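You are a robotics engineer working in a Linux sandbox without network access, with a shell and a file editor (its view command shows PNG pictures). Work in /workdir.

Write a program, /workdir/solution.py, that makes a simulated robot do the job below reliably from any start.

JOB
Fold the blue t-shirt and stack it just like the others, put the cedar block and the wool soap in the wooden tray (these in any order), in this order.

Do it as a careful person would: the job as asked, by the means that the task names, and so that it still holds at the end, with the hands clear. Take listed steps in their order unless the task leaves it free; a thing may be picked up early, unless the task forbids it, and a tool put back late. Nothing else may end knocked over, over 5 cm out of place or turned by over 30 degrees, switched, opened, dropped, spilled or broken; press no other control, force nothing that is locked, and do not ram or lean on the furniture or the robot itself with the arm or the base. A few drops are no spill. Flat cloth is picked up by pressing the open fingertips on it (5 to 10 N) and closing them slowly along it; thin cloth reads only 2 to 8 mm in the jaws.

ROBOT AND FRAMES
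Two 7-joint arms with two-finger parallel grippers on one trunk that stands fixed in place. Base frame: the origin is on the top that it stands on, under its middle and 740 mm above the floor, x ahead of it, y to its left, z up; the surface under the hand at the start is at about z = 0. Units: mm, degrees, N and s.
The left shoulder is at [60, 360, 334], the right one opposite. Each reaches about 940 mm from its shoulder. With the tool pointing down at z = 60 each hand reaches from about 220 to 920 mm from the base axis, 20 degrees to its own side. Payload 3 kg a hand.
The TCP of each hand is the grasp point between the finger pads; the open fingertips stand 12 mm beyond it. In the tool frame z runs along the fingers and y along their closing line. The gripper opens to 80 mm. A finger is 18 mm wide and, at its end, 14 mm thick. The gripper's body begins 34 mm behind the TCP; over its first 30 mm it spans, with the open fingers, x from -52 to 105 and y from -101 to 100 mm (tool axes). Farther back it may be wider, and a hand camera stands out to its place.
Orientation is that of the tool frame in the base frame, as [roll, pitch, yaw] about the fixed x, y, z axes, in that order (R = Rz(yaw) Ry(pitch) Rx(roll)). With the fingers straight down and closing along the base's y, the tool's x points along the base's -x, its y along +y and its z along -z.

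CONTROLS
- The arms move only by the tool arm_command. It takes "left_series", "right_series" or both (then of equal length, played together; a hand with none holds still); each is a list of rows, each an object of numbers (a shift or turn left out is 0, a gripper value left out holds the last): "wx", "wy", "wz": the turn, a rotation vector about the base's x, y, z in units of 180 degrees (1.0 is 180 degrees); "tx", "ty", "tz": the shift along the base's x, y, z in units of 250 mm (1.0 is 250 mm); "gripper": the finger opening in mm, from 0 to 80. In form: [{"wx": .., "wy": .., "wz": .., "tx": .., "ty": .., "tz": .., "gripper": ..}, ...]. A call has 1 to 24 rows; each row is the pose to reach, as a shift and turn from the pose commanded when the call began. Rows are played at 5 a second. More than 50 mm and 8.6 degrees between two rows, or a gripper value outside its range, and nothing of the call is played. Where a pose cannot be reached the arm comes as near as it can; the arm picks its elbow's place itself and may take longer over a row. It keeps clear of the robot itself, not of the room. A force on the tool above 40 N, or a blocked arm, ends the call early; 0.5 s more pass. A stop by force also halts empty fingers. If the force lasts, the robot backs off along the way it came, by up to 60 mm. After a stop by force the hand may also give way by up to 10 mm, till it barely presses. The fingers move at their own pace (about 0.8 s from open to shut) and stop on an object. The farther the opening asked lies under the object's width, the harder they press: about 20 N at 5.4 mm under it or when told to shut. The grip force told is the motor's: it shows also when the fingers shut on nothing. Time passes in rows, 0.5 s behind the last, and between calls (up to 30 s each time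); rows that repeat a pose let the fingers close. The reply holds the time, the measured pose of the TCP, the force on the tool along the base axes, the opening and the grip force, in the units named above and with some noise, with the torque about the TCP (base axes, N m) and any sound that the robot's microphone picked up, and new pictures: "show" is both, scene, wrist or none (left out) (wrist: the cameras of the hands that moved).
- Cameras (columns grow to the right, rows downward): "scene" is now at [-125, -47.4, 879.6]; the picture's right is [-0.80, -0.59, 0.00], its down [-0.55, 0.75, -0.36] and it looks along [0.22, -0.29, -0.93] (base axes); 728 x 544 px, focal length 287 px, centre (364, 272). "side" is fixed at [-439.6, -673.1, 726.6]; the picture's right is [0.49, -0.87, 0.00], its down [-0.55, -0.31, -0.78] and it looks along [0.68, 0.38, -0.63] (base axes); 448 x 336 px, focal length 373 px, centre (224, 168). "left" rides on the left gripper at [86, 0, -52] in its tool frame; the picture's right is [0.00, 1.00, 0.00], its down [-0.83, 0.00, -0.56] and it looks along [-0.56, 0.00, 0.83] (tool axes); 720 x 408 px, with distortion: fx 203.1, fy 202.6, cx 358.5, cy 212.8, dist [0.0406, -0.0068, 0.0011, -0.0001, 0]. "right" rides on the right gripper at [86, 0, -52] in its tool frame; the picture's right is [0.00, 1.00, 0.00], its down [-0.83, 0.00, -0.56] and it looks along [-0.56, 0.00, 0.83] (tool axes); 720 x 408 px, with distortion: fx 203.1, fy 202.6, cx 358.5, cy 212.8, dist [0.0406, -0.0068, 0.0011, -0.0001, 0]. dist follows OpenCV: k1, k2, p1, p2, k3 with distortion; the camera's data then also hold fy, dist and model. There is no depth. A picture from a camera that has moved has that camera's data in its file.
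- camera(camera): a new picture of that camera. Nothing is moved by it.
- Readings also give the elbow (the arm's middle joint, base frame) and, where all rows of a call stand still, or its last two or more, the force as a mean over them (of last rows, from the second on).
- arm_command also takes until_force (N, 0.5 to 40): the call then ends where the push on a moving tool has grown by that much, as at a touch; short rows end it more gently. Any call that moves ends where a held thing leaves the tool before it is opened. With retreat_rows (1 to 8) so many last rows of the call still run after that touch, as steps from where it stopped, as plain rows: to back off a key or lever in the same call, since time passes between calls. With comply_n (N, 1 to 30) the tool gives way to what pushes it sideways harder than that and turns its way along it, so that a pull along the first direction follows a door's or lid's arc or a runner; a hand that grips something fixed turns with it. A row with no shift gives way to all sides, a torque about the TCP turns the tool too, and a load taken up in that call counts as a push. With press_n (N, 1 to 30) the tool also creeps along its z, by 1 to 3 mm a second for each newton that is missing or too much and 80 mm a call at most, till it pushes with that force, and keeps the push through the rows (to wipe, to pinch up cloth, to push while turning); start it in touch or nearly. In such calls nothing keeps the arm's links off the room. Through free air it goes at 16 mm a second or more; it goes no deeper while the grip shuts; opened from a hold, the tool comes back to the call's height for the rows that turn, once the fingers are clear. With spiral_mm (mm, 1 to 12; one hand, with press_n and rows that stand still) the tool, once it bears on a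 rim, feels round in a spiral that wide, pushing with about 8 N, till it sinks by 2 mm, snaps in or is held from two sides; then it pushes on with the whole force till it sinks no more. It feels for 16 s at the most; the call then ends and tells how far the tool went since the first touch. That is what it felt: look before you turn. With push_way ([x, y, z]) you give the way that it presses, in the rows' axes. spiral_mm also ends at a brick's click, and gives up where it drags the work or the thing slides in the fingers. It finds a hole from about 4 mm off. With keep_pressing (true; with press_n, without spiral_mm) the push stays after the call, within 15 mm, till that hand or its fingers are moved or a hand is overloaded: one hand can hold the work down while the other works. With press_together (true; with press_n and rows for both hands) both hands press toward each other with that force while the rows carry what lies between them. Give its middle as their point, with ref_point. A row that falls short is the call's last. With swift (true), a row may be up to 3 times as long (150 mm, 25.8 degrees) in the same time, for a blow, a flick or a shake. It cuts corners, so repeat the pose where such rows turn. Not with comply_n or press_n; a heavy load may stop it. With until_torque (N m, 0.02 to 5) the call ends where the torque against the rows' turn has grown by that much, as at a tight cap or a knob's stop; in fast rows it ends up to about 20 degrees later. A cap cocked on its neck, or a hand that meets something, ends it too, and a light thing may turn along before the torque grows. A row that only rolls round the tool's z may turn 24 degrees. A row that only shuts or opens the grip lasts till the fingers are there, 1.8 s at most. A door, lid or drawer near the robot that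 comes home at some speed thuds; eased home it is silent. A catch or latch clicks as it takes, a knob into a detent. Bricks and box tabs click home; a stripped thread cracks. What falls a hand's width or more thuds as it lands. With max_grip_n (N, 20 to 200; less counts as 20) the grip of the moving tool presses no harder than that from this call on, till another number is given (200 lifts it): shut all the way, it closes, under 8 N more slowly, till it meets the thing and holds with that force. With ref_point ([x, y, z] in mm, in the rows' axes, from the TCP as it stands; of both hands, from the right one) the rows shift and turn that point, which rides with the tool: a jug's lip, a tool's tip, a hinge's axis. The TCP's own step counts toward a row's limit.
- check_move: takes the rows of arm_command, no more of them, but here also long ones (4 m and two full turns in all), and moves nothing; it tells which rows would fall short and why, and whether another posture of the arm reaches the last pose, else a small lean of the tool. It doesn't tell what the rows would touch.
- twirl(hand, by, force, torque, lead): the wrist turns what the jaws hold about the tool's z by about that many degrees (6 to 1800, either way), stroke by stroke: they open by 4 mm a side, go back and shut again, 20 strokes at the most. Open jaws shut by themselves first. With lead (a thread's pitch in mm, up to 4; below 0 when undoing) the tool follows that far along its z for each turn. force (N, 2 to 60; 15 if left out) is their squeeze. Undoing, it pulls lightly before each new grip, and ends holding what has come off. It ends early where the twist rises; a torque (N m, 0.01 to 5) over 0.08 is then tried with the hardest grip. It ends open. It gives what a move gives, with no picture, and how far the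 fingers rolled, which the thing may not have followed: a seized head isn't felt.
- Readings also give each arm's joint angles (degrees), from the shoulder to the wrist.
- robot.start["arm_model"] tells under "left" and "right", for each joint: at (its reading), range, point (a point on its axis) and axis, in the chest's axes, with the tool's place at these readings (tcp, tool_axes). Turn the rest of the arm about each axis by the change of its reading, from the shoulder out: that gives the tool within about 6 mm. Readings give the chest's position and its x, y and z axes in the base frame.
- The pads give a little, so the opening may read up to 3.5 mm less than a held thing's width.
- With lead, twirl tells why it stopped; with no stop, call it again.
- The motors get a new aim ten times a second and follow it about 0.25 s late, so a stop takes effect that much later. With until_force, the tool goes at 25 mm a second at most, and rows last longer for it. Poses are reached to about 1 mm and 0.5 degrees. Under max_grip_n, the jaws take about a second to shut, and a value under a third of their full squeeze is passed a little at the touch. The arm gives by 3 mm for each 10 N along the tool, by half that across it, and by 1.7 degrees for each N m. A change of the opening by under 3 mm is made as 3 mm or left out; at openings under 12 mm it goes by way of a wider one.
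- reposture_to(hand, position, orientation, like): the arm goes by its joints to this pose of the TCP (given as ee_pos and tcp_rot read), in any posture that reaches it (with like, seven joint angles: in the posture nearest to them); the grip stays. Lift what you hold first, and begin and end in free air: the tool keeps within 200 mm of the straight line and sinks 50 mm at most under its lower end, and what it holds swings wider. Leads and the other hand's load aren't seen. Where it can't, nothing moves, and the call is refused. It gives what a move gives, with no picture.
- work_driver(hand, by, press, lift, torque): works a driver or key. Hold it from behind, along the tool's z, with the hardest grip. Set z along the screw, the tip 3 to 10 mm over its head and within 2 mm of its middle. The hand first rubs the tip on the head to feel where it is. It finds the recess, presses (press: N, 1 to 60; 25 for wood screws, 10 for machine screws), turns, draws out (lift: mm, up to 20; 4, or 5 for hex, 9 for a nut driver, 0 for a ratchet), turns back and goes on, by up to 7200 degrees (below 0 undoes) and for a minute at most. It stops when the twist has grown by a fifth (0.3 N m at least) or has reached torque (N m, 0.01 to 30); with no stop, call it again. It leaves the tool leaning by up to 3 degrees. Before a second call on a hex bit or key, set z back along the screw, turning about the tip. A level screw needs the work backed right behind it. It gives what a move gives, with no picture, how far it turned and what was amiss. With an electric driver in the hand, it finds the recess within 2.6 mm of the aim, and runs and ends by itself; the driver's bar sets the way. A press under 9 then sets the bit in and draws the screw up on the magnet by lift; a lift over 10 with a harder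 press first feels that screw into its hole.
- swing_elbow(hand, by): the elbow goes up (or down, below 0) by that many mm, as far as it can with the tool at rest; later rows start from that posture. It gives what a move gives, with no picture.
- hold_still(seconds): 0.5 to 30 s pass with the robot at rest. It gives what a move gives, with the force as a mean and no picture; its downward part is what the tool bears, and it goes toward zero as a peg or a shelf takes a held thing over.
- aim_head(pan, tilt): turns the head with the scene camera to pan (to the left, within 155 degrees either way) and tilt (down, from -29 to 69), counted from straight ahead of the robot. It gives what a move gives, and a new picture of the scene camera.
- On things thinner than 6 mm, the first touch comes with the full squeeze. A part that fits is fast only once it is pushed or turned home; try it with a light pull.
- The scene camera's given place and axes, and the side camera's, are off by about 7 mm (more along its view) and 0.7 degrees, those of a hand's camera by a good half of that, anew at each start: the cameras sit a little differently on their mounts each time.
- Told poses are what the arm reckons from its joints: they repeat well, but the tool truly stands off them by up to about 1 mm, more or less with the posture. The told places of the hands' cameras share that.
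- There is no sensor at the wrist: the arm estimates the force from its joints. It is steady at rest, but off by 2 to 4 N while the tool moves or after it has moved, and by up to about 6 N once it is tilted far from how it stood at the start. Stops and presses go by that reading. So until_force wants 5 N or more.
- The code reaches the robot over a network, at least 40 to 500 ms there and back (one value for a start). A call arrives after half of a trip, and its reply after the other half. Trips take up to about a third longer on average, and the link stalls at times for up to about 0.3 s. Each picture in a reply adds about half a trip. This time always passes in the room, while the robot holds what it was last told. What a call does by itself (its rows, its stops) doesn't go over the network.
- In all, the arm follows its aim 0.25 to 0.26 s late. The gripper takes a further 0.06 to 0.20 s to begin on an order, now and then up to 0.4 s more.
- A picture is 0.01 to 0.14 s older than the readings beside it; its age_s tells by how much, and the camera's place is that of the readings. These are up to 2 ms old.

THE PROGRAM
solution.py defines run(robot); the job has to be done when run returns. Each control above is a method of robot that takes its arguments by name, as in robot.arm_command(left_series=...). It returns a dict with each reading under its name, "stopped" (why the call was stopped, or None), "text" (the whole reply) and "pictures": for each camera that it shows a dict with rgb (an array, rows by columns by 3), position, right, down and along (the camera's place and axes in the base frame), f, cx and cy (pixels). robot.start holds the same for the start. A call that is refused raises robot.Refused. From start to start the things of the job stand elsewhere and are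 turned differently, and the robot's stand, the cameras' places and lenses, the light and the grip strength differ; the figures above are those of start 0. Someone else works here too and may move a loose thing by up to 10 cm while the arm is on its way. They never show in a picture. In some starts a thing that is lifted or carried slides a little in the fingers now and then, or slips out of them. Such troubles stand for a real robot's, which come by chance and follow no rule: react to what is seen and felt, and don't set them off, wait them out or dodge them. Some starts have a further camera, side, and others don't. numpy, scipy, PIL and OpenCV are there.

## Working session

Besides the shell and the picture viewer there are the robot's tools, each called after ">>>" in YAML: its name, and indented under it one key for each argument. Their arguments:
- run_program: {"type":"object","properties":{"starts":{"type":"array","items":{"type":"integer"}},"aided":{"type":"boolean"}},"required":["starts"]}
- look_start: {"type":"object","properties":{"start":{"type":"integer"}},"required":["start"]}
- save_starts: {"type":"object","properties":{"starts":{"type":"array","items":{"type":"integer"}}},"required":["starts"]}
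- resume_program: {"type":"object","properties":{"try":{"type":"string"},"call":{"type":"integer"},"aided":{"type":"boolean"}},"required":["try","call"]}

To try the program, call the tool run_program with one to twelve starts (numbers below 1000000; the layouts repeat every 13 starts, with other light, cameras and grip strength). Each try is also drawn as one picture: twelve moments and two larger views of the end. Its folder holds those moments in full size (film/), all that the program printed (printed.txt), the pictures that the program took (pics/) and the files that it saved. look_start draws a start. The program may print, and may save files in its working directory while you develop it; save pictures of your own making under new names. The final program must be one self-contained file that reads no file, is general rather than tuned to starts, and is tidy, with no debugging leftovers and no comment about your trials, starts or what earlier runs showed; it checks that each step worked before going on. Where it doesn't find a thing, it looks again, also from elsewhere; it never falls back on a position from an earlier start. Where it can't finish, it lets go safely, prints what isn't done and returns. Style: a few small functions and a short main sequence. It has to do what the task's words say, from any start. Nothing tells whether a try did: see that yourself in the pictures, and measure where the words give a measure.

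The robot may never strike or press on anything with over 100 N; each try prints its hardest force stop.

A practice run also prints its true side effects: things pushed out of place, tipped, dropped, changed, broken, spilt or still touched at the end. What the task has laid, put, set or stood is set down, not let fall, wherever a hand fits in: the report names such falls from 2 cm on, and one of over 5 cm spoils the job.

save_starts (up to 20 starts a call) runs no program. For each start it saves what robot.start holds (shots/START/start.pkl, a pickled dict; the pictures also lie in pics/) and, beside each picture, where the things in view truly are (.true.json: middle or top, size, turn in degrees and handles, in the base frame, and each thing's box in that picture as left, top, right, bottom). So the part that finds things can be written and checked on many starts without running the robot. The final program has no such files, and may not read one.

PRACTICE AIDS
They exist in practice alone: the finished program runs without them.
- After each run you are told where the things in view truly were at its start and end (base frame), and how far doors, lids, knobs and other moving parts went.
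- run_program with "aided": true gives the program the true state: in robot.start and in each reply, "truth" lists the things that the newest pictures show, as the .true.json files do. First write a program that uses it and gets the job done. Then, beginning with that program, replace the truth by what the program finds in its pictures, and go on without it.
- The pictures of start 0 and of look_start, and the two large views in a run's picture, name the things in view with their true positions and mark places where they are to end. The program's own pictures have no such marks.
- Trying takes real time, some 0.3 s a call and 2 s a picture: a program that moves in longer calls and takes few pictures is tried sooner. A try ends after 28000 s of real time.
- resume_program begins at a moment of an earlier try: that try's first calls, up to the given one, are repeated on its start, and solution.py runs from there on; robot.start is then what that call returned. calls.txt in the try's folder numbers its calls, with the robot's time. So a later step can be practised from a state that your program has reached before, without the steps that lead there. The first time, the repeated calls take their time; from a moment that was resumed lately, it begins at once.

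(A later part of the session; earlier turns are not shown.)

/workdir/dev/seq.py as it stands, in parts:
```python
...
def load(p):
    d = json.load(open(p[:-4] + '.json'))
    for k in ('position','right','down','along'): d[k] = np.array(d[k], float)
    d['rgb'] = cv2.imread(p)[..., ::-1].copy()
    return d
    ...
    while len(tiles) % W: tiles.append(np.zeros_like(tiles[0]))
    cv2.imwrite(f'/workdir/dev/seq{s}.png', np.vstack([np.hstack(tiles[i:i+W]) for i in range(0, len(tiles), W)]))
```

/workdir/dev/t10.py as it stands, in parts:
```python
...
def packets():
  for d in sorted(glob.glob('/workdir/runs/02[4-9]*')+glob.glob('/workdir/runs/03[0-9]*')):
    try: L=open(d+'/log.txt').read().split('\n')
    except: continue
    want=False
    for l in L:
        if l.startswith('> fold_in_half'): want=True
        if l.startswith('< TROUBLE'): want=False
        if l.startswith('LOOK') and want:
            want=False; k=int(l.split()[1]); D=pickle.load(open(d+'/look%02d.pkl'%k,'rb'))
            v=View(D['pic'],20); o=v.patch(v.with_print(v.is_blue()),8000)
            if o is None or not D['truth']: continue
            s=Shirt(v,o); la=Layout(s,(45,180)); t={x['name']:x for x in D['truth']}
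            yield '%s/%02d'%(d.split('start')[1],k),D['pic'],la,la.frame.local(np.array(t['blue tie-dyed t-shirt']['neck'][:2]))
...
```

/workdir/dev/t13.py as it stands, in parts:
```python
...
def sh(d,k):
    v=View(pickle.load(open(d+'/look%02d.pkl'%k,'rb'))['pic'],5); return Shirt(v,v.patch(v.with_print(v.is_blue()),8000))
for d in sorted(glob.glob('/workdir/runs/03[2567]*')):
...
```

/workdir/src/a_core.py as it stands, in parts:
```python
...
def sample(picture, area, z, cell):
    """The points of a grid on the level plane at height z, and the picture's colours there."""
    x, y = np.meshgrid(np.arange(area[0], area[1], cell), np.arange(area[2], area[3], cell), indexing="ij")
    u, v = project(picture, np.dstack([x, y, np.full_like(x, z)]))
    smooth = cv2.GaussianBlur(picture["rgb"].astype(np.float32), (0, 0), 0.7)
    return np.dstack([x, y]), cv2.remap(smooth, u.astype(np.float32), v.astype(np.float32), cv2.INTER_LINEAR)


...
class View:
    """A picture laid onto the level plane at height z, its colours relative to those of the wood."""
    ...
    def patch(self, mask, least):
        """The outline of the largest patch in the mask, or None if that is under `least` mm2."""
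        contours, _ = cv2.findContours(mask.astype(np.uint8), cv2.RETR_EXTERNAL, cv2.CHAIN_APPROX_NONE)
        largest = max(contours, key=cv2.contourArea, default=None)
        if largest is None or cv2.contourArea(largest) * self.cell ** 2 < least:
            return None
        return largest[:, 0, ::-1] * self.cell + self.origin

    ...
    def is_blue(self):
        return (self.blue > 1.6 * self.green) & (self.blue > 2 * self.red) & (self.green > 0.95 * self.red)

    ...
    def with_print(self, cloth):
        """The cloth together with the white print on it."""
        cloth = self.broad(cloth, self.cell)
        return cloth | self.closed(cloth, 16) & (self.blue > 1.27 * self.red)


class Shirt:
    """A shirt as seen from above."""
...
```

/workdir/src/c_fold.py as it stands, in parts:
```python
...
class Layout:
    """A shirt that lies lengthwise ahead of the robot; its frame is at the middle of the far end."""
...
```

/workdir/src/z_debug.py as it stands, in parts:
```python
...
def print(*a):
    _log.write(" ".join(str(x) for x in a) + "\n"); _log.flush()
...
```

```bash
cd /workdir; grep -h -H "RESULT hem" runs/042_*/log.txt | sed 's/runs.042_//; s/.log.txt:/ /' | sort -k4,4n -k1,1; grep -H "RESULT sleeve" runs/042_*/log.txt | sed 's/runs.042_//; s/.log.txt:/ /' | sort -k4,4n -k1,1; grep -H -B4 -A3 "STOP(.*40\|TROUBLE" runs/042_*/log.txt | sed 's/runs.042_//; s/.log.txt//' | cut -c1-230 | head -90
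```

```text
start103 RESULT hem 0 look 7 L 438 x 632 flat True
start104 RESULT hem 0 look 16 L 410 x 628 flat True
start105 RESULT hem 0 look 16 L 435 x 642 flat True
start107 RESULT hem 0 look 16 L 441 x 623 flat True
start108 RESULT hem 0 look 16 L 434 x 646 flat True
start109 RESULT hem 0 look 16 L 430 x 632 flat True
start110 RESULT hem 0 look 10 L 433 x 638 flat True
start111 RESULT hem 0 look 10 L 433 x 640 flat True
start93 RESULT hem 0 look 7 L 435 x 632 flat True
start102 RESULT hem 1 look 7 L 440 x 624 flat True
start103 RESULT hem 1 look 16 L 441 x 630 flat True
start104 RESULT hem 1 look 7 L 432 x 638 flat True
start105 RESULT hem 1 look 7 L 432 x 628 flat True
start107 RESULT hem 1 look 7 L 409 x 630 flat False
start108 RESULT hem 1 look 7 L 435 x 632 flat True
start109 RESULT hem 1 look 7 L 428 x 620 flat True
start110 RESULT hem 1 look 13 L 433 x 624 flat True
start111 RESULT hem 1 look 13 L 431 x 632 flat True
start93 RESULT hem 1 look 10 L 435 x 632 flat True
start104 RESULT hem 2 look 10 L 431 x 640 flat True
start105 RESULT hem 2 look 10 L 432 x 630 flat True
start106 RESULT hem 2 look 7 L 431 x 633 flat True
start107 RESULT hem 2 look 10 L 437 x 632 flat True
start108 RESULT hem 2 look 10 L 434 x 636 flat True
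start109 RESULT hem 2 look 10 L 429 x 637 flat True
start110 RESULT hem 2 look 16 L 437 x 632 flat True
start111 RESULT hem 2 look 16 L 424 x 630 flat True
start93 RESULT hem 2 look 13 L 432 x 632 flat True
start104 RESULT hem 3 look 13 L 430 x 644 flat True
start105 RESULT hem 3 look 13 L 438 x 642 flat True
start106 RESULT hem 3 look 14 L 434 x 636 flat True
start107 RESULT hem 3 look 13 L 441 x 625 flat True
start108 RESULT hem 3 look 13 L 432 x 640 flat True
start109 RESULT hem 3 look 13 L 426 x 626 flat True
start110 RESULT hem 3 look 7 L 436 x 628 flat True
start111 RESULT hem 3 look 7 L 433 x 638 flat True
start93 RESULT hem 3 look 16 L 432 x 638 flat True
start104 RESULT sleeve 0 look 17 dL -5 dyaw -0.3 before 187 -185 after 231 -236
start104 RESULT sleeve 0 look 8 dL -10 dyaw 0.9 before 150 -223 after 214 -252
start105 RESULT sleeve 0 look 14 dL -4 dyaw -4.6 before 197 -222 after 213 -254
start106 RESULT sleeve 0 look 8 dL -13 dyaw 8.5 before 144 -232 after 149 -254
start108 RESULT sleeve 0 look 14 dL -0 dyaw -0.3 before 230 -194 after 238 -240
start109 RESULT sleeve 0 look 17 dL -0 dyaw -0.1 before 229 -180 after 232 -237
start109 RESULT sleeve 0 look 8 dL -8 dyaw -5.4 before 192 -243 after 207 -253
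start110 RESULT sleeve 0 look 8 dL -5 dyaw -1.0 before 209 -216 after 232 -247
start111 RESULT sleeve 0 look 11 dL -0 dyaw -0.3 before 225 -199 after 232 -239
start93 RESULT sleeve 0 look 17 dL 2 dyaw 0.4 before 230 -218 after 240 -240
start93 RESULT sleeve 0 look 8 dL -2 dyaw 0.5 before 228 -220 after 234 -250
start104 RESULT sleeve 1 look 11 dL -8 dyaw 2.0 before 210 -198 after 226 -242
start105 RESULT sleeve 1 look 17 dL -3 dyaw -4.1 before 196 -188 after 218 -251
start105 RESULT sleeve 1 look 8 dL 2 dyaw 0.3 before 239 -229 after 232 -239
start106 RESULT sleeve 1 look 15 dL -6 dyaw -1.1 before 180 -206 after 222 -236
start107 RESULT sleeve 1 look 11 dL -2 dyaw 0.1 before 200 -185 after 234 -234
start108 RESULT sleeve 1 look 8 dL -1 dyaw -1.1 before 181 -233 after 229 -242
start109 RESULT sleeve 1 look 11 dL -3 dyaw -0.6 before 203 -223 after 240 -235
start110 RESULT sleeve 1 look 11 dL -7 dyaw -0.7 before 202 -211 after 236 -236
start111 RESULT sleeve 1 look 14 dL -3 dyaw 0.0 before 230 -194 after 232 -226
start93 RESULT sleeve 1 look 11 dL -2 dyaw 0.2 before 180 -218 after 226 -240
start103 RESULT sleeve 2 look 8 dL 2 dyaw 6.5 before 186 -213 after 222 -253
start104 RESULT sleeve 2 look 14 dL -7 dyaw 2.5 before 211 -194 after 233 -246
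start105 RESULT sleeve 2 look 11 dL -2 dyaw -0.0 before 222 -212 after 238 -240
start107 RESULT sleeve 2 look 14 dL -7 dyaw 0.4 before 226 -214 after 239 -234
start108 RESULT sleeve 2 look 11 dL -8 dyaw -0.0 before 211 -194 after 235 -238
start109 RESULT sleeve 2 look 14 dL 0 dyaw -0.1 before 223 -235 after 234 -238
start110 RESULT sleeve 2 look 14 dL -5 dyaw -0.7 before 225 -218 after 235 -246
start111 RESULT sleeve 2 look 17 dL 0 dyaw -0.2 before 223 -241 after 239 -241
start111 RESULT sleeve 2 look 8 dL -4 dyaw -0.3 before 222 -238 after 234 -244
start93 RESULT sleeve 2 look 14 dL -3 dyaw -0.7 before 216 -207 after 226 -244
start102-    #76 190   l [298, 230, 48] w36.4 f[1, -1, -1] ODD [-52,-37,108,167,90,35,-30] r [275, -203, 48] w35.8 f[0, -1, 0] ODD [-86,-10,142,170,72,6,-14]
start102-    #77 191   l [298, 230, 16] w36.4 f[0, 0, 5] ODD [-62,-42,120,164,100,36,-37] r [274, -203, 16] w35.6 f[1, -1, 8] ODD [-89,-22,148,163,98,12,-37]
start102-    #78 193   l [298, 212, 16] w0.0 f[0, 1, 8] ODD [-60,-41,120,162,99,35,-33] r [275, -186, 16] w2.2 f[0, -4, 15] ODD [-80,-24,141,162,94,15,-30]
start102-    #79 194   l [298, 226, 47] w42.8 f[-1, 0, -1] ODD [-53,-35,109,167,90,33,-30]
start102:    #80 196  STOP(stopped in row 4 (left hand): the force on the tool passed its limit at 40 N (the readings are from after the ) l [298, 226, 15] w42.8 f[-1, -1, 1] ODD [-62,-41,121,163,100,35,-37]
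start102-    SHORT want [[298, 226, 12]] [[-62, -41, 121, 163, 100, 35, -37]]
start102:< TROUBLE scoop a move was cut short: stopped in row 4 (left hand): the force on the tool passed its limit at 40 N (the readings are from after the stop); the commanded pose is now the measured one
start102-    #81 197   l [298, 227, 15] w62.7 f[-1, 0, 3] ODD [-62,-41,121,163,100,35,-37] r [275, -187, 17] w22.0 f[2, 0, 4] ODD [-80,-24,141,162,94,15,-30]
start102-    #82 200   l [352, 226, 159] w79.8 f[0, 1, 0] ODD [-36,-47,74,165,61,52,-18] r [329, -187, 162] w79.7 f[0, 0, 0] q[-18,-35,63,167,49,43,0]
start102-    #83 204 reposture_to  l [430, 480, 300] w79.8 f[0, 0, -1] q[-20,-26,2,150,1,56,-18]
--
start102-    #97 233   l [414, -1, 54] w69.9 f[-1, 0, -2] q[20,26,22,134,-25,23,4]
start102-    #98 234   l [414, -2, 16] w69.9 f[0, 0, -1] q[24,32,18,132,-29,19,7]
start102-    #99 240   l [414, -1, 16] w0.1 f[0, 0, -1] q[24,32,18,132,-29,19,7]
start102-    #100 242   l [414, -1, 26] w70.0 f[0, 0, -2] q[23,30,19,133,-28,20,6]
start102:< TROUBLE pinch the fingers shut on nothing
start102:< TROUBLE drag_out the fingers shut on nothing
start102-    #101 243   l [414, -1, 26] w79.9 f[0, 0, -2] q[23,30,19,133,-28,20,6] r [430, -480, 300] w79.7 f[1, 1, 0] q[-20,-26,2,150,1,56,-19]
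start102-    #102 244   l [414, -2, 160] w79.9 f[0, 0, -1] q[12,10,33,136,-10,36,-7]
start102-    #103 246 reposture_to  l [430, 481, 300] w79.9 f[0, 0, -2] q[-19,-26,1,150,1,56,-18]
--
start102-    #116 273   l [414, -3, 55] w69.6 f[0, 1, -1] q[20,26,22,134,-25,23,3]
start102-    #117 274   l [414, -4, 16] w69.6 f[0, 0, -1] q[24,32,18,132,-29,20,6]
start102-    #118 280   l [414, -4, 16] w0.0 f[0, 0, -1] q[24,32,18,132,-29,20,6]
start102-    #119 282   l [414, -3, 26] w70.4 f[0, 0, -1] q[23,30,19,133,-28,20,6]
start102:< TROUBLE pinch the fingers shut on nothing
start102:< TROUBLE drag_out the fingers shut on nothing
start102-    #120 283   l [414, -3, 26] w79.9 f[0, 0, -1] q[23,30,19,133,-28,20,6] r [430, -480, 300] w79.7 f[1, -2, 1] q[-20,-26,2,150,1,56,-19]
start102-    #121 284   l [414, -4, 159] w79.9 f[-1, 0, -2] q[13,11,32,136,-10,35,-7]
start102-    #122 286 reposture_to  l [430, 480, 300] w79.9 f[1, 0, -1] q[-19,-26,1,150,1,56,-19]
--
start102-    #136 312   l [414, -3, 16] w70.3 f[0, 0, -1] q[24,32,18,132,-29,20,7]
start102-    #137 318   l [414, -3, 16] w1.3 f[0, 0, -1] q[24,32,18,132,-29,20,7]
start102-    #138 322   l [420, -110, 560] w0.0 f[-1, 0, -1] q[19,12,40,72,-8,98,57]
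start102-    #139 326   l [420, 280, 12] w0.0 f[0, 2, 2] q[5,21,2,157,-22,2,29]
start102:< TROUBLE drag_out the shirt slipped out
start102-    #140 329   l [420, 280, 12] w20.0 f[0, -1, -1] q[5,21,2,157,-22,2,29] r [430, -480, 300] w79.7 f[1, 0, 0] q[-19,-26,1,150,1,56,-19]
start102-    #141 331   l [420, 280, 159] w79.9 f[-1, 0, -2] q[-8,-12,22,162,9,30,6]
start102-    #142 333 reposture_to  l [430, 480, 300] w79.9 f[0, -1, -2] q[-20,-26,2,150,1,56,-19]
--
start102-    #155 357   l [414, -2, 54] w69.6 f[0, 0, -2] q[22,26,21,134,-23,23,2]
start102-    #156 358   l [414, -2, 16] w69.6 f[0, 0, -1] q[24,32,18,132,-29,20,7]
start102-    #157 364   l [414, -2, 16] w0.0 f[0, 0, -2] q[23,32,18,132,-29,20,6]
start102-    #158 366   l [414, -2, 26] w70.0 f[-1, 1, -2] q[23,30,19,133,-28,20,6]
start102:< TROUBLE pinch the fingers shut on nothing
start102:< TROUBLE drag_out the fingers shut on nothing
start102-    #159 367   l [414, -2, 26] w79.9 f[-1, 1, -2] q[23,30,19,133,-28,20,6] r [430, -480, 300] w79.7 f[0, 0, 0] q[-19,-26,1,150,1,56,-19]
start102-    #160 368   l [414, -2, 159] w79.9 f[-1, 0, -2] q[12,11,33,136,-10,35,-7]
start102-    #161 371 reposture_to  l [430, 479, 300] w79.9 f[0, 1, -1] q[-19,-26,2,150,1,56,-18]
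--
start102-    #174 396   l [414, -2, 55] w69.7 f[0, 1, -1] q[20,26,22,134,-24,23,3]
start102-    #175 398   l [414, -2, 16] w69.7 f[-1, 0, -1] q[24,32,18,132,-28,19,6]
start102-    #176 404   l [414, -2, 16] w0.0 f[0, 0, 0] q[24,32,18,132,-29,19,6]
start102-    #177 405   l [414, -1, 26] w69.9 f[-1, 0, -2] q[23,30,19,133,-28,20,6]
start102:< TROUBLE pinch the fingers shut on nothing
start102:< TROUBLE drag_out the fingers shut on nothing
start102-    #178 406   l [414, -1, 26] w79.8 f[-1, 0, -2] q[23,30,19,133,-28,20,6] r [430, -480, 300] w79.7 f[-2, 2, 0] q[-19,-26,1,150,1,56,-19]
start102-    #179 408   l [413, -2, 159] w79.8 f[0, 0, -2] q[12,10,33,136,-9,35,-8]
start102-    #180 410 reposture_to  l [430, 481, 300] w79.8 f[0, 0, -3] q[-19,-26,1,150,1,56,-18]
--
start103-    #76 168   l [334, 188, 16] w35.6 f[-1, 1, 6] q[28,18,-2,165,-23,-3,54] r [343, -222, 15] w36.4 f[0, -2, 3] q[24,17,-3,166,-18,-4,33]
start103-    #77 170   l [336, 170, 16] w3.4 f[1, 2, 6] q[30,18,-1,163,-21,-2,56] r [341, -205, 16] w0.0 f[3, 0, 4] q[27,18,-2,166,-16,-3,35]
start103-    #78 171   r [342, -219, 47] w43.4 f[1, -1, -2] q[17,9,6,169,-15,3,31]
start103-    #79 172   r [342, -219, 14] w43.2 f[-2, -3, 20] q[25,18,-3,166,-18,-5,34]
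start103:    #80 174  STOP(stopped in row 6 (right hand): the force on the tool passed its limit at 40 N (the readings are from after the) r [341, -198, 15] w2.1 f[0, -1, 2] q[29,18,-3,165,-16,-3,36]
start103-    SHORT want [[340, -198, 12]] [[29, 18, -3, 165, -16, -3, 36]]
start103-    #81 175   l [336, 170, 22] w3.4 f[0, 0, -2] q[29,17,0,164,-21,0,56] r [340, -198, 19] w2.1 f[0, -1, -2] q[28,17,-2,165,-16,-2,36]
start103-    #82 179   l [274, 216, 23] w3.4 f[1, -1, 0] q[49,16,-27,174,-43,-11,71] r [320, -232, 19] w2.1 f[0, 0, 0] q[29,16,-7,171,-17,-6,33]
--
start103-> spread  ([264, 204],[318, -227]) 462 330 
start103-> pinch  {left:((264,204),R),right:((318,-227),R)} 
start103-    #91 200   l [283, 231, 142] w46.0 f[0, 0, 1] ODD [-27,-99,88,174,89,99,-95] r [327, -246, 137] w45.5 f[2, -2, 1] ODD [-34,-48,76,170,67,51,-110]
start103-    SHORT want [[264, 204, 49], [318, -227, 49]] [[-27, -99, 88, 174, 89, 99, -95], [-34, -48, 76, 170, 67, 51, -110]]
start103:< TROUBLE pinch a move was cut short: out of reach
start103:< TROUBLE spread a move was cut short: out of reach
start103-    #92 202   l [283, 231, 142] w66.0 f[0, 0, 1] ODD [-27,-99,88,174,89,99,-95] r [327, -246, 137] w65.5 f[2, -2, 1] ODD [-34,-48,76,170,67,51,-110]
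start103-    #93 202   l [303, 230, 145] w66.0 f[0, 1, -2] ODD [-33,-97,87,170,88,97,-98] r [343, -246, 143] w65.5 f[1, -1, 0] ODD [-38,-46,76,167,65,51,-111]
start103-    SHORT want [[353, 231, 160], [359, -246, 160]] [[-33, -97, 87, 170, 88, 97, -98], [-38, -46, 76, 167, 65, 51, -111]]
--
start103-    #112 238   l [388, 20, 55] w69.7 f[-1, 0, 0] q[20,22,22,141,-25,20,4]
start103-    #113 240   l [388, 20, 16] w69.7 f[0, 0, 0] q[24,29,17,138,-30,16,8]
start103-    #114 245   l [388, 20, 16] w0.0 f[0, 0, 0] q[24,29,17,138,-30,16,8]
start103-    #115 247   l [388, 20, 26] w70.2 f[0, 0, 0] q[23,27,18,139,-29,17,7]
start103:< TROUBLE pinch the fingers shut on nothing
start103:< TROUBLE drag_out the fingers shut on nothing
start103-    #116 248   l [388, 20, 26] w80.1 f[0, 0, 0] q[23,27,18,139,-29,17,7] r [430, -480, 300] w79.6 f[1, -1, 2] q[-20,-26,2,150,1,56,-19]
start103-    #117 249   l [388, 21, 160] w80.1 f[0, -1, -1] q[11,5,34,143,-5,33,-10]
start103-    #118 251 reposture_to  l [430, 480, 300] w80.1 f[0, 0, -1] q[-18,-26,0,150,0,56,-18]
--
start103-    #153 329   l [398, 99, 48] w46.0 f[0, 0, -1] q[20,18,14,149,-19,14,-33] r [435, -324, 48] w46.0 f[0, -1, 0] q[5,13,0,159,-2,8,-88]
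```

```bash
cd /workdir; cat > dev/exp_view.py <<'EOF'
import sys, glob, re, pickle
sys.path.insert(0, '/workdir/dev')
from seq import *
run, kind, ks = sys.argv[1], sys.argv[2], sys.argv[3:]
rows = []
for k in ks:
    tiles = []
    for f in sorted(glob.glob(f'/workdir/runs/{run}_*/log.txt')):
        for m in re.finditer(r'RESULT %s %s look (\d+) (.*)' % (kind, k), open(f).read()):
            pic = pickle.load(open(f.replace('log.txt', 'look%02d.pkl' % int(m[1])), 'rb'))['pic']
            for q in ('position','right','down','along'): pic[q] = np.array(pic[q], float)
            xy, rgb = S.sample(pic, (170, 690, -270, 270), 5, 1.75)
            g = 150 / np.median(rgb[100:200, 120:190, 2])
            im = np.clip(rgb * g, 0, 255).astype(np.uint8)[::-1, ::-1, ::-1].copy()
            cv2.putText(im, '%s v%s %s' % (f.split('/')[3][9:], k, m[2][:14]), (3, 12), 0, 0.45, (0, 0, 0), 1)
            tiles.append(im)
    tiles = (tiles + [np.zeros_like(tiles[0])] * 10)[:10]
    rows += [np.hstack(tiles[:5]), np.hstack(tiles[5:])]
cv2.imwrite('/workdir/dev/exp_%s.png' % kind, np.vstack(rows))
EOF
python dev/exp_view.py 042 hem 2 3; python dev/exp_view.py 042 sleeve 1 2
python - <<'EOF'
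import glob,re
import numpy as np
# scoop statistics
for pat in ('runs/03[2-7]_*/log.txt','runs/042_*/log.txt'):
    n=0; retr=[]
    for f in sorted(glob.glob(pat)):
        L=open(f).read().split('\n')
        for i,l in enumerate(L):
            if l.startswith('> scoop'):
                n+=1
                seg=[x for x in L[i+1:i+14] if x.startswith('    #') and 'reposture' not in x]
                if len(seg)>3 and re.search(r' w0\.[0-6] ',seg[2]):
                    retr.append((f.split('/')[1],[re.sub(r' (q|ODD )\[[^\]]*\]','',x.strip())[:110] for x in seg[1:6]]))
    print(pat,n,len(retr))
    for r in retr: print(r[0]); [print('   ',x) for x in r[1]]
EOF
grep -H "STOP(.*40 N" runs/042_*/log.txt | cut -c1-100
```

```text
runs/03[2-7]_*/log.txt 205 12
032_start70
    #174 378   l [377, 166, 18] w36.1 f[-2, -2, 14]
    #175 380   l [380, 148, 18] w0.0 f[0, 4, 11]
    #176 381   l [377, 163, 47] w43.2 f[0, 0, -2]
    #177 382   l [378, 162, 17] w42.9 f[-3, 0, 13]
    #178 384   l [381, 141, 18] w4.5 f[-2, 2, 14]
032_start70
    #350 756   l [580, -93, 16] w42.1 f[1, 0, 4] r [328, -162, 15] w42.0 f[0, 0, 4]
    #351 757   l [580, -72, 16] w0.0 f[3, -4, 3] r [328, -142, 15] w2.0 f[1, -2, 3]
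    #352 758   l [580, -88, 47] w48.6 f[2, 0, -2]
    #353 760   l [581, -89, 16] w48.8 f[0, -3, 7]
    #354 762   l [580, -66, 16] w3.1 f[1, -3, 3]
032_start75
    #413 946   l [365, 230, 14] w41.8 f[2, -2, 6] r [612, 147, 15] w42.2 f[1, 0, 4]
    #414 948   l [364, 209, 14] w2.0 f[2, 1, 7] r [612, 126, 16] w0.0 f[0, 4, 3]
    #415 949   r [612, 143, 48] w49.0 f[0, 0, 0]
    #416 950   r [612, 143, 15] w49.0 f[0, 1, 6]
    #417 952   r [611, 120, 15] w2.0 f[0, 4, 5]
035_start83
    #124 279   l [213, 26, 17] w46.2 f[1, 0, 5] r [212, -112, 16] w46.0 f[0, 1, 6]
    #125 282   l [235, 26, 16] w0.0 f[-1, -2, 5] r [233, -112, 16] w2.4 f[-1, 0, 7]
    #126 283   l [235, 25, 16] w52.6 f[-1, -1, 3]
    #127 285   l [236, 26, 16] w72.4 f[-2, -2, 2] r [233, -112, 17] w22.4 f[0, 1, 0]
    #128 286   l [235, 26, 25] w72.6 f[0, -1, -1] r [233, -112, 17] w22.4 f[0, 1, 0]
036_start87
    #125 279   l [216, 109, 17] w45.9 f[-1, 0, 4] r [216, -28, 16] w45.3 f[1, -1, 4]
    #126 281   l [239, 109, 17] w0.0 f[-4, 0, 8] r [238, -28, 16] w2.8 f[-2, -2, 7]
    #127 282   l [219, 110, 49] w53.3 f[-1, -1, -1]
    #128 283   l [220, 109, 17] w53.0 f[-1, 1, 4]
    #129 285   l [245, 109, 17] w2.2 f[-4, 0, 11]
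036_start90
    #126 327   l [244, 67, 17] w45.4 f[-1, 2, 5] r [240, -70, 17] w45.9 f[-1, 1, 8]
    #127 329   l [267, 66, 17] w0.0 f[-3, 0, 6] r [263, -70, 17] w3.4 f[-1, 2, 9]
    #128 330   l [248, 66, 50] w52.9 f[-1, -1, 1]
    #129 332   l [248, 66, 17] w52.9 f[-1, 1, 6]
    #130 334   l [274, 65, 17] w2.1 f[-2, 1, 9]
036_start92
    #76 176   l [368, 165, 18] w35.7 f[-1, 1, 12] r [336, -195, 16] w35.9 f[-4, -2, 8]
    #77 178   l [369, 148, 18] w0.0 f[-1, 5, 14] r [337, -178, 16] w4.2 f[-2, -3, 7]
    #78 179   l [368, 162, 48] w42.4 f[-1, 0, 0]
    #79 180   l [368, 161, 17] w42.2 f[-2, 3, 16]
    #80 182   l [369, 141, 18] w1.9 f[0, 5, 14]
036_start93
    #108 229   l [619, -167, 16] w42.3 f[-1, -1, 8] r [374, -268, 15] w41.8 f[1, -1, 4]
    #109 231   l [618, -147, 17] w0.0 f[-1, -2, 7] r [373, -247, 16] w2.0 f[1, -3, 6]
    #110 232   l [618, -163, 46] w49.6 f[-1, -1, 1]
    #111 233   l [619, -163, 16] w49.6 f[-3, 1, 8]
    #112 235   l [618, -141, 16] w6.7 f[0, -4, 10]
036_start93
    #128 266   l [256, 28, 18] w45.5 f[-1, 0, 6] r [264, -107, 17] w45.8 f[0, -1, 6]
    #129 267   l [278, 30, 17] w0.0 f[-4, -2, 9] r [286, -107, 17] w5.5 f[-2, 1, 6]
    #130 269   l [258, 30, 49] w53.4 f[-1, -1, 1]
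    #131 270   l [259, 29, 17] w53.1 f[-2, 1, 12]
    #132 272   l [285, 30, 17] w4.6 f[-5, -2, 11]
037_start94
    #112 269   l [207, 99, 16] w45.7 f[0, 0, 4] r [200, -38, 17] w46.1 f[-1, -1, 3]
    #113 271   l [230, 99, 16] w2.5 f[-1, -1, 4] r [223, -39, 16] w0.0 f[-1, 2, 3]
    #114 272   r [204, -38, 48] w53.3 f[1, 2, -2]
    #115 274   r [204, -38, 16] w53.3 f[-1, 0, 4]
    #116 276   r [230, -38, 16] w2.5 f[-3, 0, 8]
037_start98
    #125 270   l [226, 73, 17] w45.9 f[0, 1, 5] r [230, -64, 17] w45.6 f[0, -3, 5]
    #126 272   l [248, 73, 17] w0.0 f[-2, -1, 6] r [253, -63, 17] w3.9 f[-2, 0, 7]
    #127 274   l [230, 73, 48] w52.8 f[1, 1, -1]
    #128 275   l [230, 72, 17] w52.5 f[-2, 1, 10]
    #129 277   l [256, 72, 17] w0.0 f[-4, 0, 8]
037_start99
    #126 283   l [225, 79, 16] w45.5 f[0, 1, 6] r [226, -56, 16] w45.6 f[0, -1, 4]
    #127 284   l [247, 80, 16] w0.0 f[-1, 1, 8] r [248, -56, 17] w2.0 f[-4, -2, 5]
    #128 286   l [228, 80, 49] w53.3 f[1, 0, 0]
    #129 287   l [228, 80, 16] w53.3 f[0, 1, 8]
    #130 289   l [254, 80, 17] w0.0 f[-3, 0, 16]
runs/042_*/log.txt 42 9
042_start102
    #77 191   l [298, 230, 16] w36.4 f[0, 0, 5] r [274, -203, 16] w35.6 f[1, -1, 8]
    #78 193   l [298, 212, 16] w0.0 f[0, 1, 8] r [275, -186, 16] w2.2 f[0, -4, 15]
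    #79 194   l [298, 226, 47] w42.8 f[-1, 0, -1]
    #80 196  STOP(stopped in row 4 (left hand): the force on the tool passed its limit at 40 N (the readings are f
    #81 197   l [298, 227, 15] w62.7 f[-1, 0, 3] r [275, -187, 17] w22.0 f[2, 0, 4]
042_start103
    #76 168   l [334, 188, 16] w35.6 f[-1, 1, 6] r [343, -222, 15] w36.4 f[0, -2, 3]
    #77 170   l [336, 170, 16] w3.4 f[1, 2, 6] r [341, -205, 16] w0.0 f[3, 0, 4]
    #78 171   r [342, -219, 47] w43.4 f[1, -1, -2]
    #79 172   r [342, -219, 14] w43.2 f[-2, -3, 20]
    #80 174  STOP(stopped in row 6 (right hand): the force on the tool passed its limit at 40 N (the readings are 
042_start103
    #184 398   l [294, 230, 15] w36.4 f[-1, -1, 3] r [302, -249, 15] w35.9 f[-1, -2, 2]
    #185 400   l [295, 214, 15] w2.3 f[0, 2, 8] r [302, -232, 15] w0.0 f[0, -4, 8]
    #186 401   r [302, -246, 48] w42.9 f[2, 0, -1]
    #187 403  STOP(stopped in row 4 (right hand): the force on the tool passed its limit at 40 N (the readings are
    #188 405   l [295, 213, 16] w22.4 f[0, 1, 2] r [302, -246, 16] w62.7 f[1, 1, 0]
042_start104
    #165 387   l [352, 210, 15] w35.8 f[1, -1, 3] r [321, -209, 16] w36.4 f[2, -1, 6]
    #166 390   l [353, 192, 15] w3.6 f[0, 2, 4] r [320, -191, 16] w0.0 f[0, -3, 8]
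    #167 391   r [320, -206, 47] w42.6 f[1, 1, 0]
    #168 392   r [321, -206, 16] w42.6 f[1, 0, 13]
    #169 394   r [320, -185, 17] w1.8 f[2, -1, 5]
042_start104
    #212 494   l [370, 178, 15] w35.8 f[0, 1, 4] r [353, -208, 16] w36.0 f[0, 0, 5]
    #213 496   l [372, 161, 15] w2.4 f[0, 2, 4] r [351, -191, 16] w0.0 f[1, -1, 5]
    #214 497   r [353, -205, 48] w43.2 f[1, 0, -1]
    #215 498   r [353, -205, 16] w43.0 f[0, -1, 11]
    #216 500   r [351, -184, 16] w2.4 f[0, -2, 12]
042_start106
    #78 189   l [372, 168, 17] w35.8 f[-2, -1, 12] r [312, -236, 15] w36.0 f[0, -2, 5]
    #79 191   l [372, 151, 17] w0.0 f[-1, 2, 11] r [313, -219, 15] w1.0 f[0, -3, 4]
    #80 192   l [372, 165, 48] w43.0 f[0, -1, 0]
    #81 194   l [372, 165, 17] w42.8 f[-2, 1, 16]
    #82 196   l [372, 144, 17] w0.0 f[0, 4, 14]
042_start108
    #122 301   l [320, 200, 15] w36.0 f[-2, 0, 5] r [347, -215, 16] w35.5 f[-1, 1, 6]
    #123 303   l [321, 182, 16] w2.1 f[-2, 2, 5] r [346, -197, 16] w0.0 f[-1, -1, 8]
    #124 304   r [347, -212, 48] w43.4 f[0, 2, 0]
    #125 306   r [347, -212, 16] w43.0 f[-2, -1, 16]
    #126 308   r [346, -190, 16] w2.4 f[0, -3, 15]
042_start111
    #212 463   l [294, 230, 15] w35.6 f[-3, 0, 8] r [308, -243, 15] w36.1 f[-2, 3, 7]
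    #213 465   l [295, 214, 15] w0.0 f[0, 4, 7] r [308, -225, 14] w1.8 f[0, -1, 5]
    #214 466   l [294, 228, 48] w43.4 f[-1, 0, 0]
    #215 467   l [295, 228, 15] w43.7 f[-3, 0, 20]
    #216 469   l [295, 208, 16] w2.1 f[-2, 6, 17]
042_start93
    #76 176   l [308, 237, 15] w35.4 f[0, -1, 6] r [328, -222, 16] w35.7 f[0, 0, 4]
    #77 178   l [308, 220, 15] w2.0 f[1, 2, 6] r [329, -204, 16] w0.0 f[0, -4, 8]
    #78 179   r [328, -218, 47] w42.9 f[1, 1, 1]
    #79 181   r [328, -218, 15] w42.3 f[-1, -3, 18]
    #80 183  STOP(stopped in row 6 (right hand): the force on the tool passed its limit at 40 N (the readings are 
runs/042_start102/log.txt:    #80 196  STOP(stopped in row 4 (left hand): the force on the tool pass
runs/042_start103/log.txt:    #80 174  STOP(stopped in row 6 (right hand): the force on the tool pas
runs/042_start103/log.txt:    #187 403  STOP(stopped in row 4 (right hand): the force on the tool pa
runs/042_start104/log.txt:    #46 114  STOP(stopped in row 4 (right hand): the force on the tool pas
runs/042_start93/log.txt:    #80 183  STOP(stopped in row 6 (right hand): the force on the tool pass
```

View /workdir/dev/exp_hem.png

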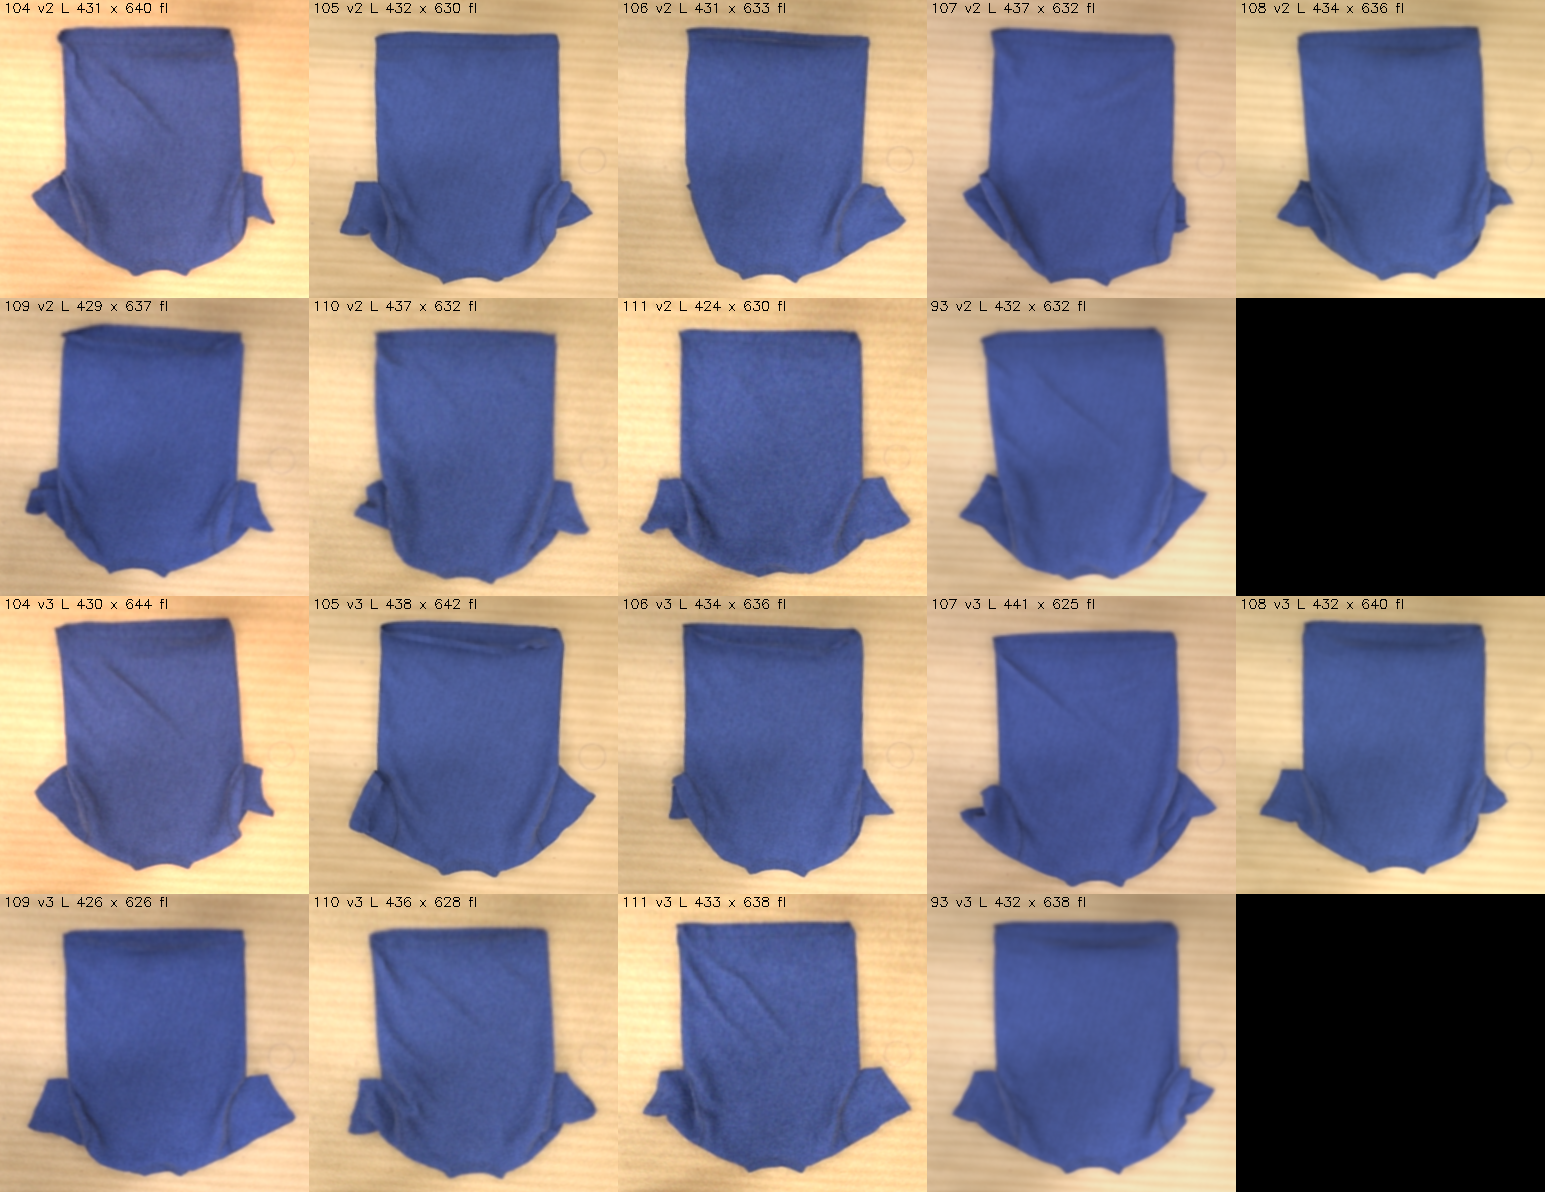

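View /workdir/dev/exp_sleeve.png

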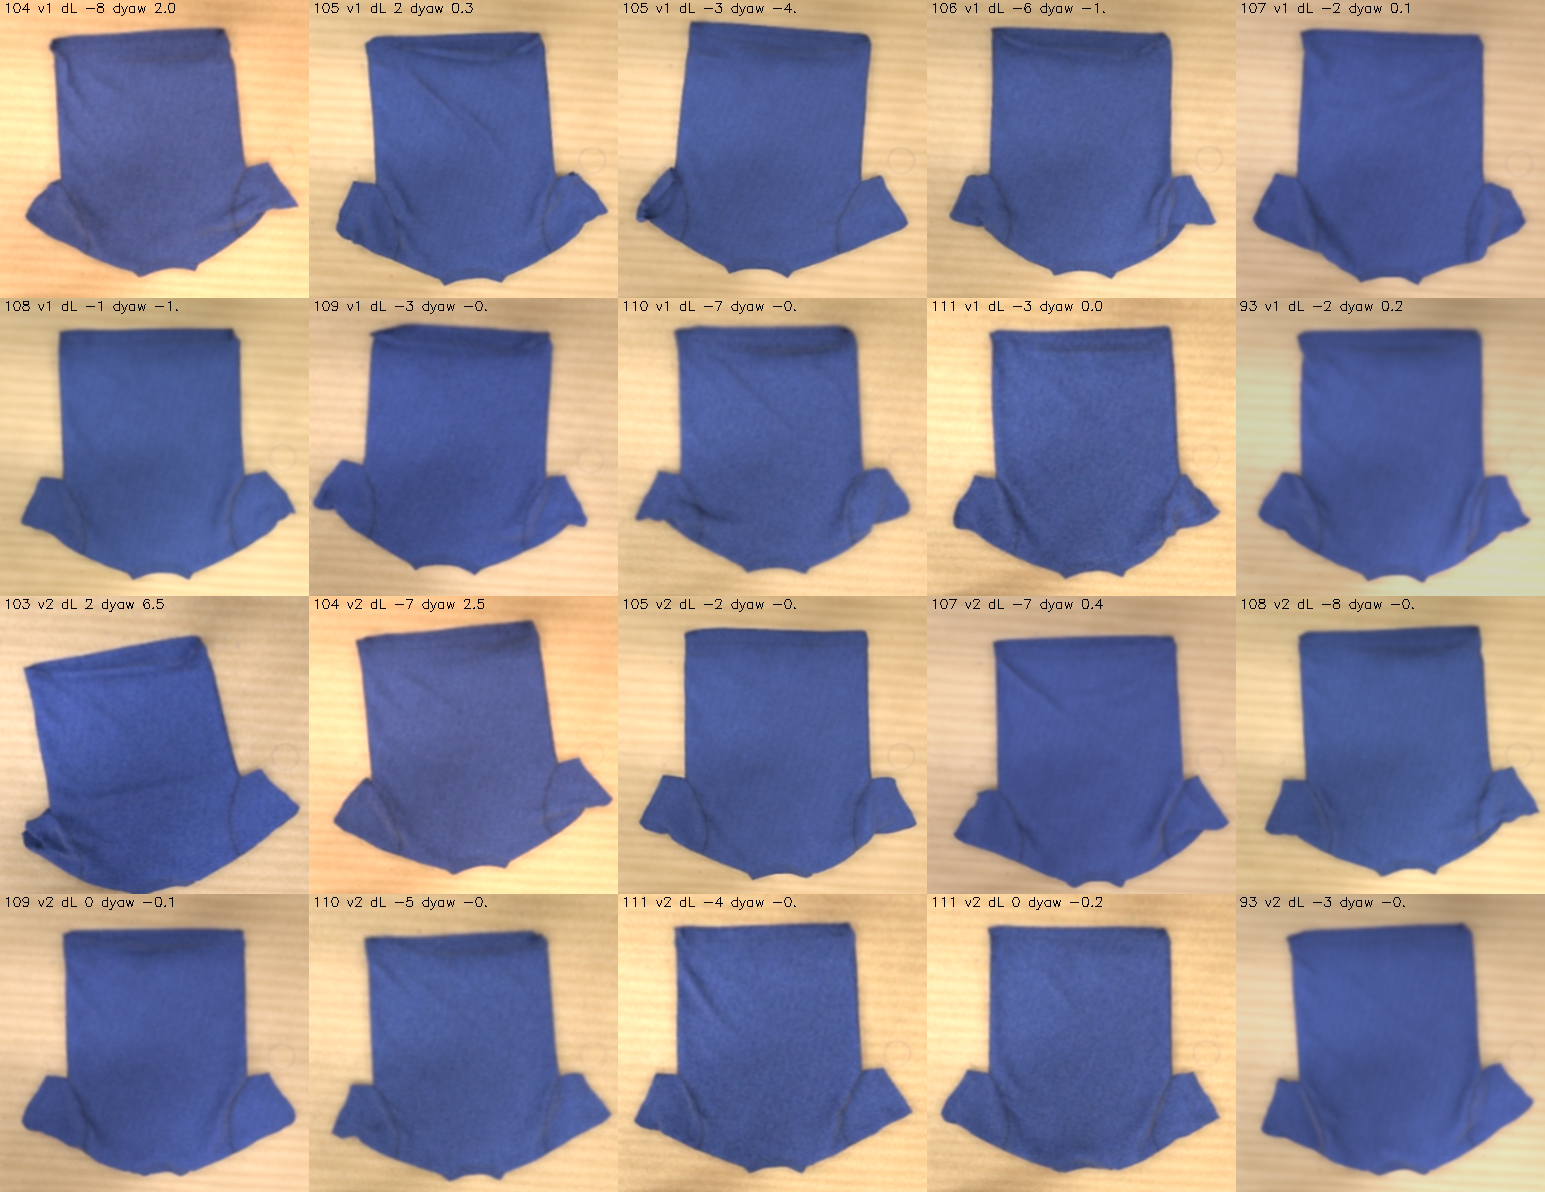

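```bash
cd /workdir; grep -B8 -A6 "#46 114" runs/042_start104/log.txt | cut -c1-260; grep -B16 -A1 "RESULT hem 1 look 7 L 409" runs/042_start107/log.txt | sed -E 's/ (q|ODD )\[[^]]*\]//g' | cut -c1-200; python - <<'EOF'
import sys, glob
sys.path.insert(0,'/workdir/dev')
from seq import *
for s in range(102,112):
    p = sorted(glob.glob(f'/workdir/runs/040_start{s}/pics/*_left.png'))[-6]
    v = S.View(load(p), 5); sh = S.Shirt(v, v.patch(v.with_print(v.is_blue()), 8000))
    L = S.Layout(sh,(20,400)); print(s, np.round(L.widths[::4]).astype(int))
import re
for f in sorted(glob.glob('runs/03[67]_*/log.txt')):
    T=open(f).read().split('\n')
    for i,l in enumerate(T):
        if l.startswith('> fold_in_half'): print(f[5:17], re.search(r'len \d+ widths \[[^\]]*\]',T[i-1])[0])
EOF
```

```text
    #41 101 reposture_to  l [429, 480, 301] w80.0 f[0, -2, -1] q[-20,-26,1,150,1,56,-19]
    #42 104 reposture_to  l [510, 0, 420] w80.0 f[1, 0, 0] q[25,16,10,84,10,99,36]
LOOK 5 #43 []
    #44 107 reposture_to  l [430, 481, 300] w80.0 f[1, -2, 0] q[-20,-26,1,150,1,56,-19]
  layout Frame<centre=[623, -4] yaw=4.48 axes=[[1, 0], [0, 1]]> len 268 widths [415, 393, 361, 321, 287, 265] print 2280.0 sleeves [-264, 145] [-138, -166]
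> spread  ([365, 104],[621, -220]) 462 330 
> pinch  {left:((365,104),R),right:((621,-220),R)} 
    #45 112   l [365, 103, 49] w46.0 f[-2, 0, 1] q[17,16,18,154,-25,12,7] r [622, -220, 48] w45.6 f[1, 0, 0] q[3,33,10,119,-12,29,-106]
    #46 114  STOP(stopped in row 4 (right hand): the force on the tool passed its limit at 40 N (the readings are from after the) l [365, 103, 15] w46.0 f[0, 1, 1] q[24,23,9,151,-32,7,12] r [622, -220, 14] w45.6 f[1, 0, 0] q[4,38,9,118,-13,25,-106]
    SHORT want [[365, 104, 14], [621, -220, 14]] [[24, 23, 9, 151, -32, 7, 12], [4, 38, 9, 118, -13, 25, -106]]
    #47 116   l [366, 103, 15] w3.8 f[1, 1, 2] q[25,23,9,151,-32,7,13] r [622, -220, 13] w4.0 f[1, 0, -1] q[4,38,9,118,-13,25,-106]
    #48 118   l [400, 199, 380] w3.6 f[0, 0, 0] q[12,-33,11,143,7,70,-71] r [399, -199, 378] w4.0 f[1, 0, -1] q[5,-34,18,143,10,70,-74]
    #49 120   l [400, 231, 380] w3.6 f[-1, -2, -2] q[11,-35,8,145,5,70,-74] r [400, -230, 379] w4.0 f[2, 1, -1] q[4,-36,14,145,9,71,-77]
    #50 122   l [295, 231, 379] w3.6 f[1, -1, 0] q[15,-56,11,156,9,79,-71] r [296, -231, 379] w4.0 f[2, 1, 0] q[10,-57,14,156,12,80,-74]
    #51 126   l [599, 231, 20] w3.6 f[-1, -2, 1] q[6,34,7,124,-9,23,-70] r [600, -230, 20] w4.0 f[2, 2, 0] q[0,35,12,123,-17,24,-65]
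    #59 153   l [304, 130, 49] w31.8 f[0, -1, 0] r [321, -146, 48] w31.8 f[1, -3, 2]
    #60 154   l [305, 130, 15] w31.8 f[2, -1, 3] r [322, -146, 15] w31.8 f[0, -2, 4]
    #61 156   l [306, 129, 15] w2.2 f[2, 0, 3] r [322, -146, 15] w1.9 f[1, -2, 6]
    #62 159   l [400, 132, 485] w2.2 f[0, -1, -2] r [400, -132, 484] w1.9 f[1, -1, -1]
    #63 160   l [400, 152, 485] w2.2 f[1, -4, -1] r [400, -152, 484] w1.9 f[2, 1, -1]
    #64 162   l [190, 152, 485] w2.2 f[2, -2, 0] r [190, -152, 484] w1.9 f[2, 1, 0]
    #65 167   l [600, 152, 20] w2.2 f[0, -2, 0] r [599, -152, 20] w1.9 f[1, 0, 0]
    #66 169   l [630, 152, 55] w16.3 f[1, -1, -2] r [630, -153, 53] w15.9 f[1, 0, -1]
< spread ([620, 152],[620, -152])
    #67 171   l [630, 152, 160] w79.5 f[1, -1, -1] r [629, -153, 159] w79.9 f[2, 0, -1]
    #68 173 reposture_to  r [430, -480, 300] w79.9 f[2, -1, 0]
    #69 176 reposture_to  l [430, 480, 300] w79.5 f[2, -1, -1]
    #70 179 reposture_to  l [510, 0, 420] w79.5 f[1, 0, 0]
LOOK 7 #71 []
    #72 182 reposture_to  l [430, 481, 300] w79.5 f[2, -2, 0]
  layout Frame<centre=[630, 55] yaw=18.5 axes=[[1, 0], [0, 1]]> len 409 widths [281, 324, 274, 282, 294, 298] print 0.0 sleeves [-206, 260] [-386, -151]
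RESULT hem 1 look 7 L 409 x 630 flat False
> spread  ([570, -86],[580, 177]) 291 435 
102 [190 188 186 184 176 174 178 190 192 180]
103 [183 185 189 193 192 187 188 185 187 185]
104 [167 172 175 174 166 174 176 179 174 162]
105 [179 179 179 180 179 180 179 185 183 182]
106 [181 185 185 183 175 181 175 177 175 172]
107 [164 166 172 172 172 172 174 174 178 168]
108 [148 171 177 181 174 179 182 187 185 176]
109 [168 170 170 174 174 176 174 176 176 170]
110 [187 185 182 179 175 172 172 176 175 169]
111 [176 178 178 180 178 176 176 180 182 176]
036_start86/ len 441 widths [184, 186, 188, 188, 186, 180, 184, 184, 184, 184, 184]
036_start87/ len 432 widths [172, 176, 178, 178, 178, 170, 174, 174, 174, 176, 180]
036_start88/ len 430 widths [185, 183, 183, 181, 179, 175, 177, 175, 173, 175, 173]
036_start89/ len 420 widths [169, 173, 175, 176, 175, 165, 171, 169, 171, 175, 171]
036_start90/ len 431 widths [176, 178, 180, 180, 178, 178, 180, 180, 176, 180, 178]
036_start91/ len 431 widths [178, 179, 181, 183, 185, 180, 181, 183, 183, 183, 185]
036_start92/ len 413 widths [182, 182, 182, 182, 180, 172, 176, 174, 172, 174, 176]
036_start93/ len 404 widths [177, 175, 175, 175, 166, 169, 173, 175, 177, 180, 180]
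037_start100 len 434 widths [182, 184, 184, 184, 184, 184, 184, 186, 186, 188, 188]
037_start101 len 442 widths [178, 180, 182, 182, 182, 180, 182, 180, 180, 180, 182]
037_start94/ len 429 widths [169, 169, 172, 171, 171, 163, 164, 171, 175, 176, 178]
037_start95/ len 419 widths [186, 186, 184, 184, 184, 174, 178, 174, 172, 176, 170]
037_start96/ len 405 widths [172, 172, 172, 172, 166, 160, 172, 170, 170, 168, 172]
037_start97/ len 422 widths [181, 180, 181, 181, 178, 172, 168, 163, 173, 175, 176]
037_start98/ len 420 widths [172, 176, 178, 176, 174, 170, 174, 176, 176, 178, 178]
037_start99/ len 439 widths [180, 182, 182, 180, 178, 176, 178, 178, 178, 182, 184]
```

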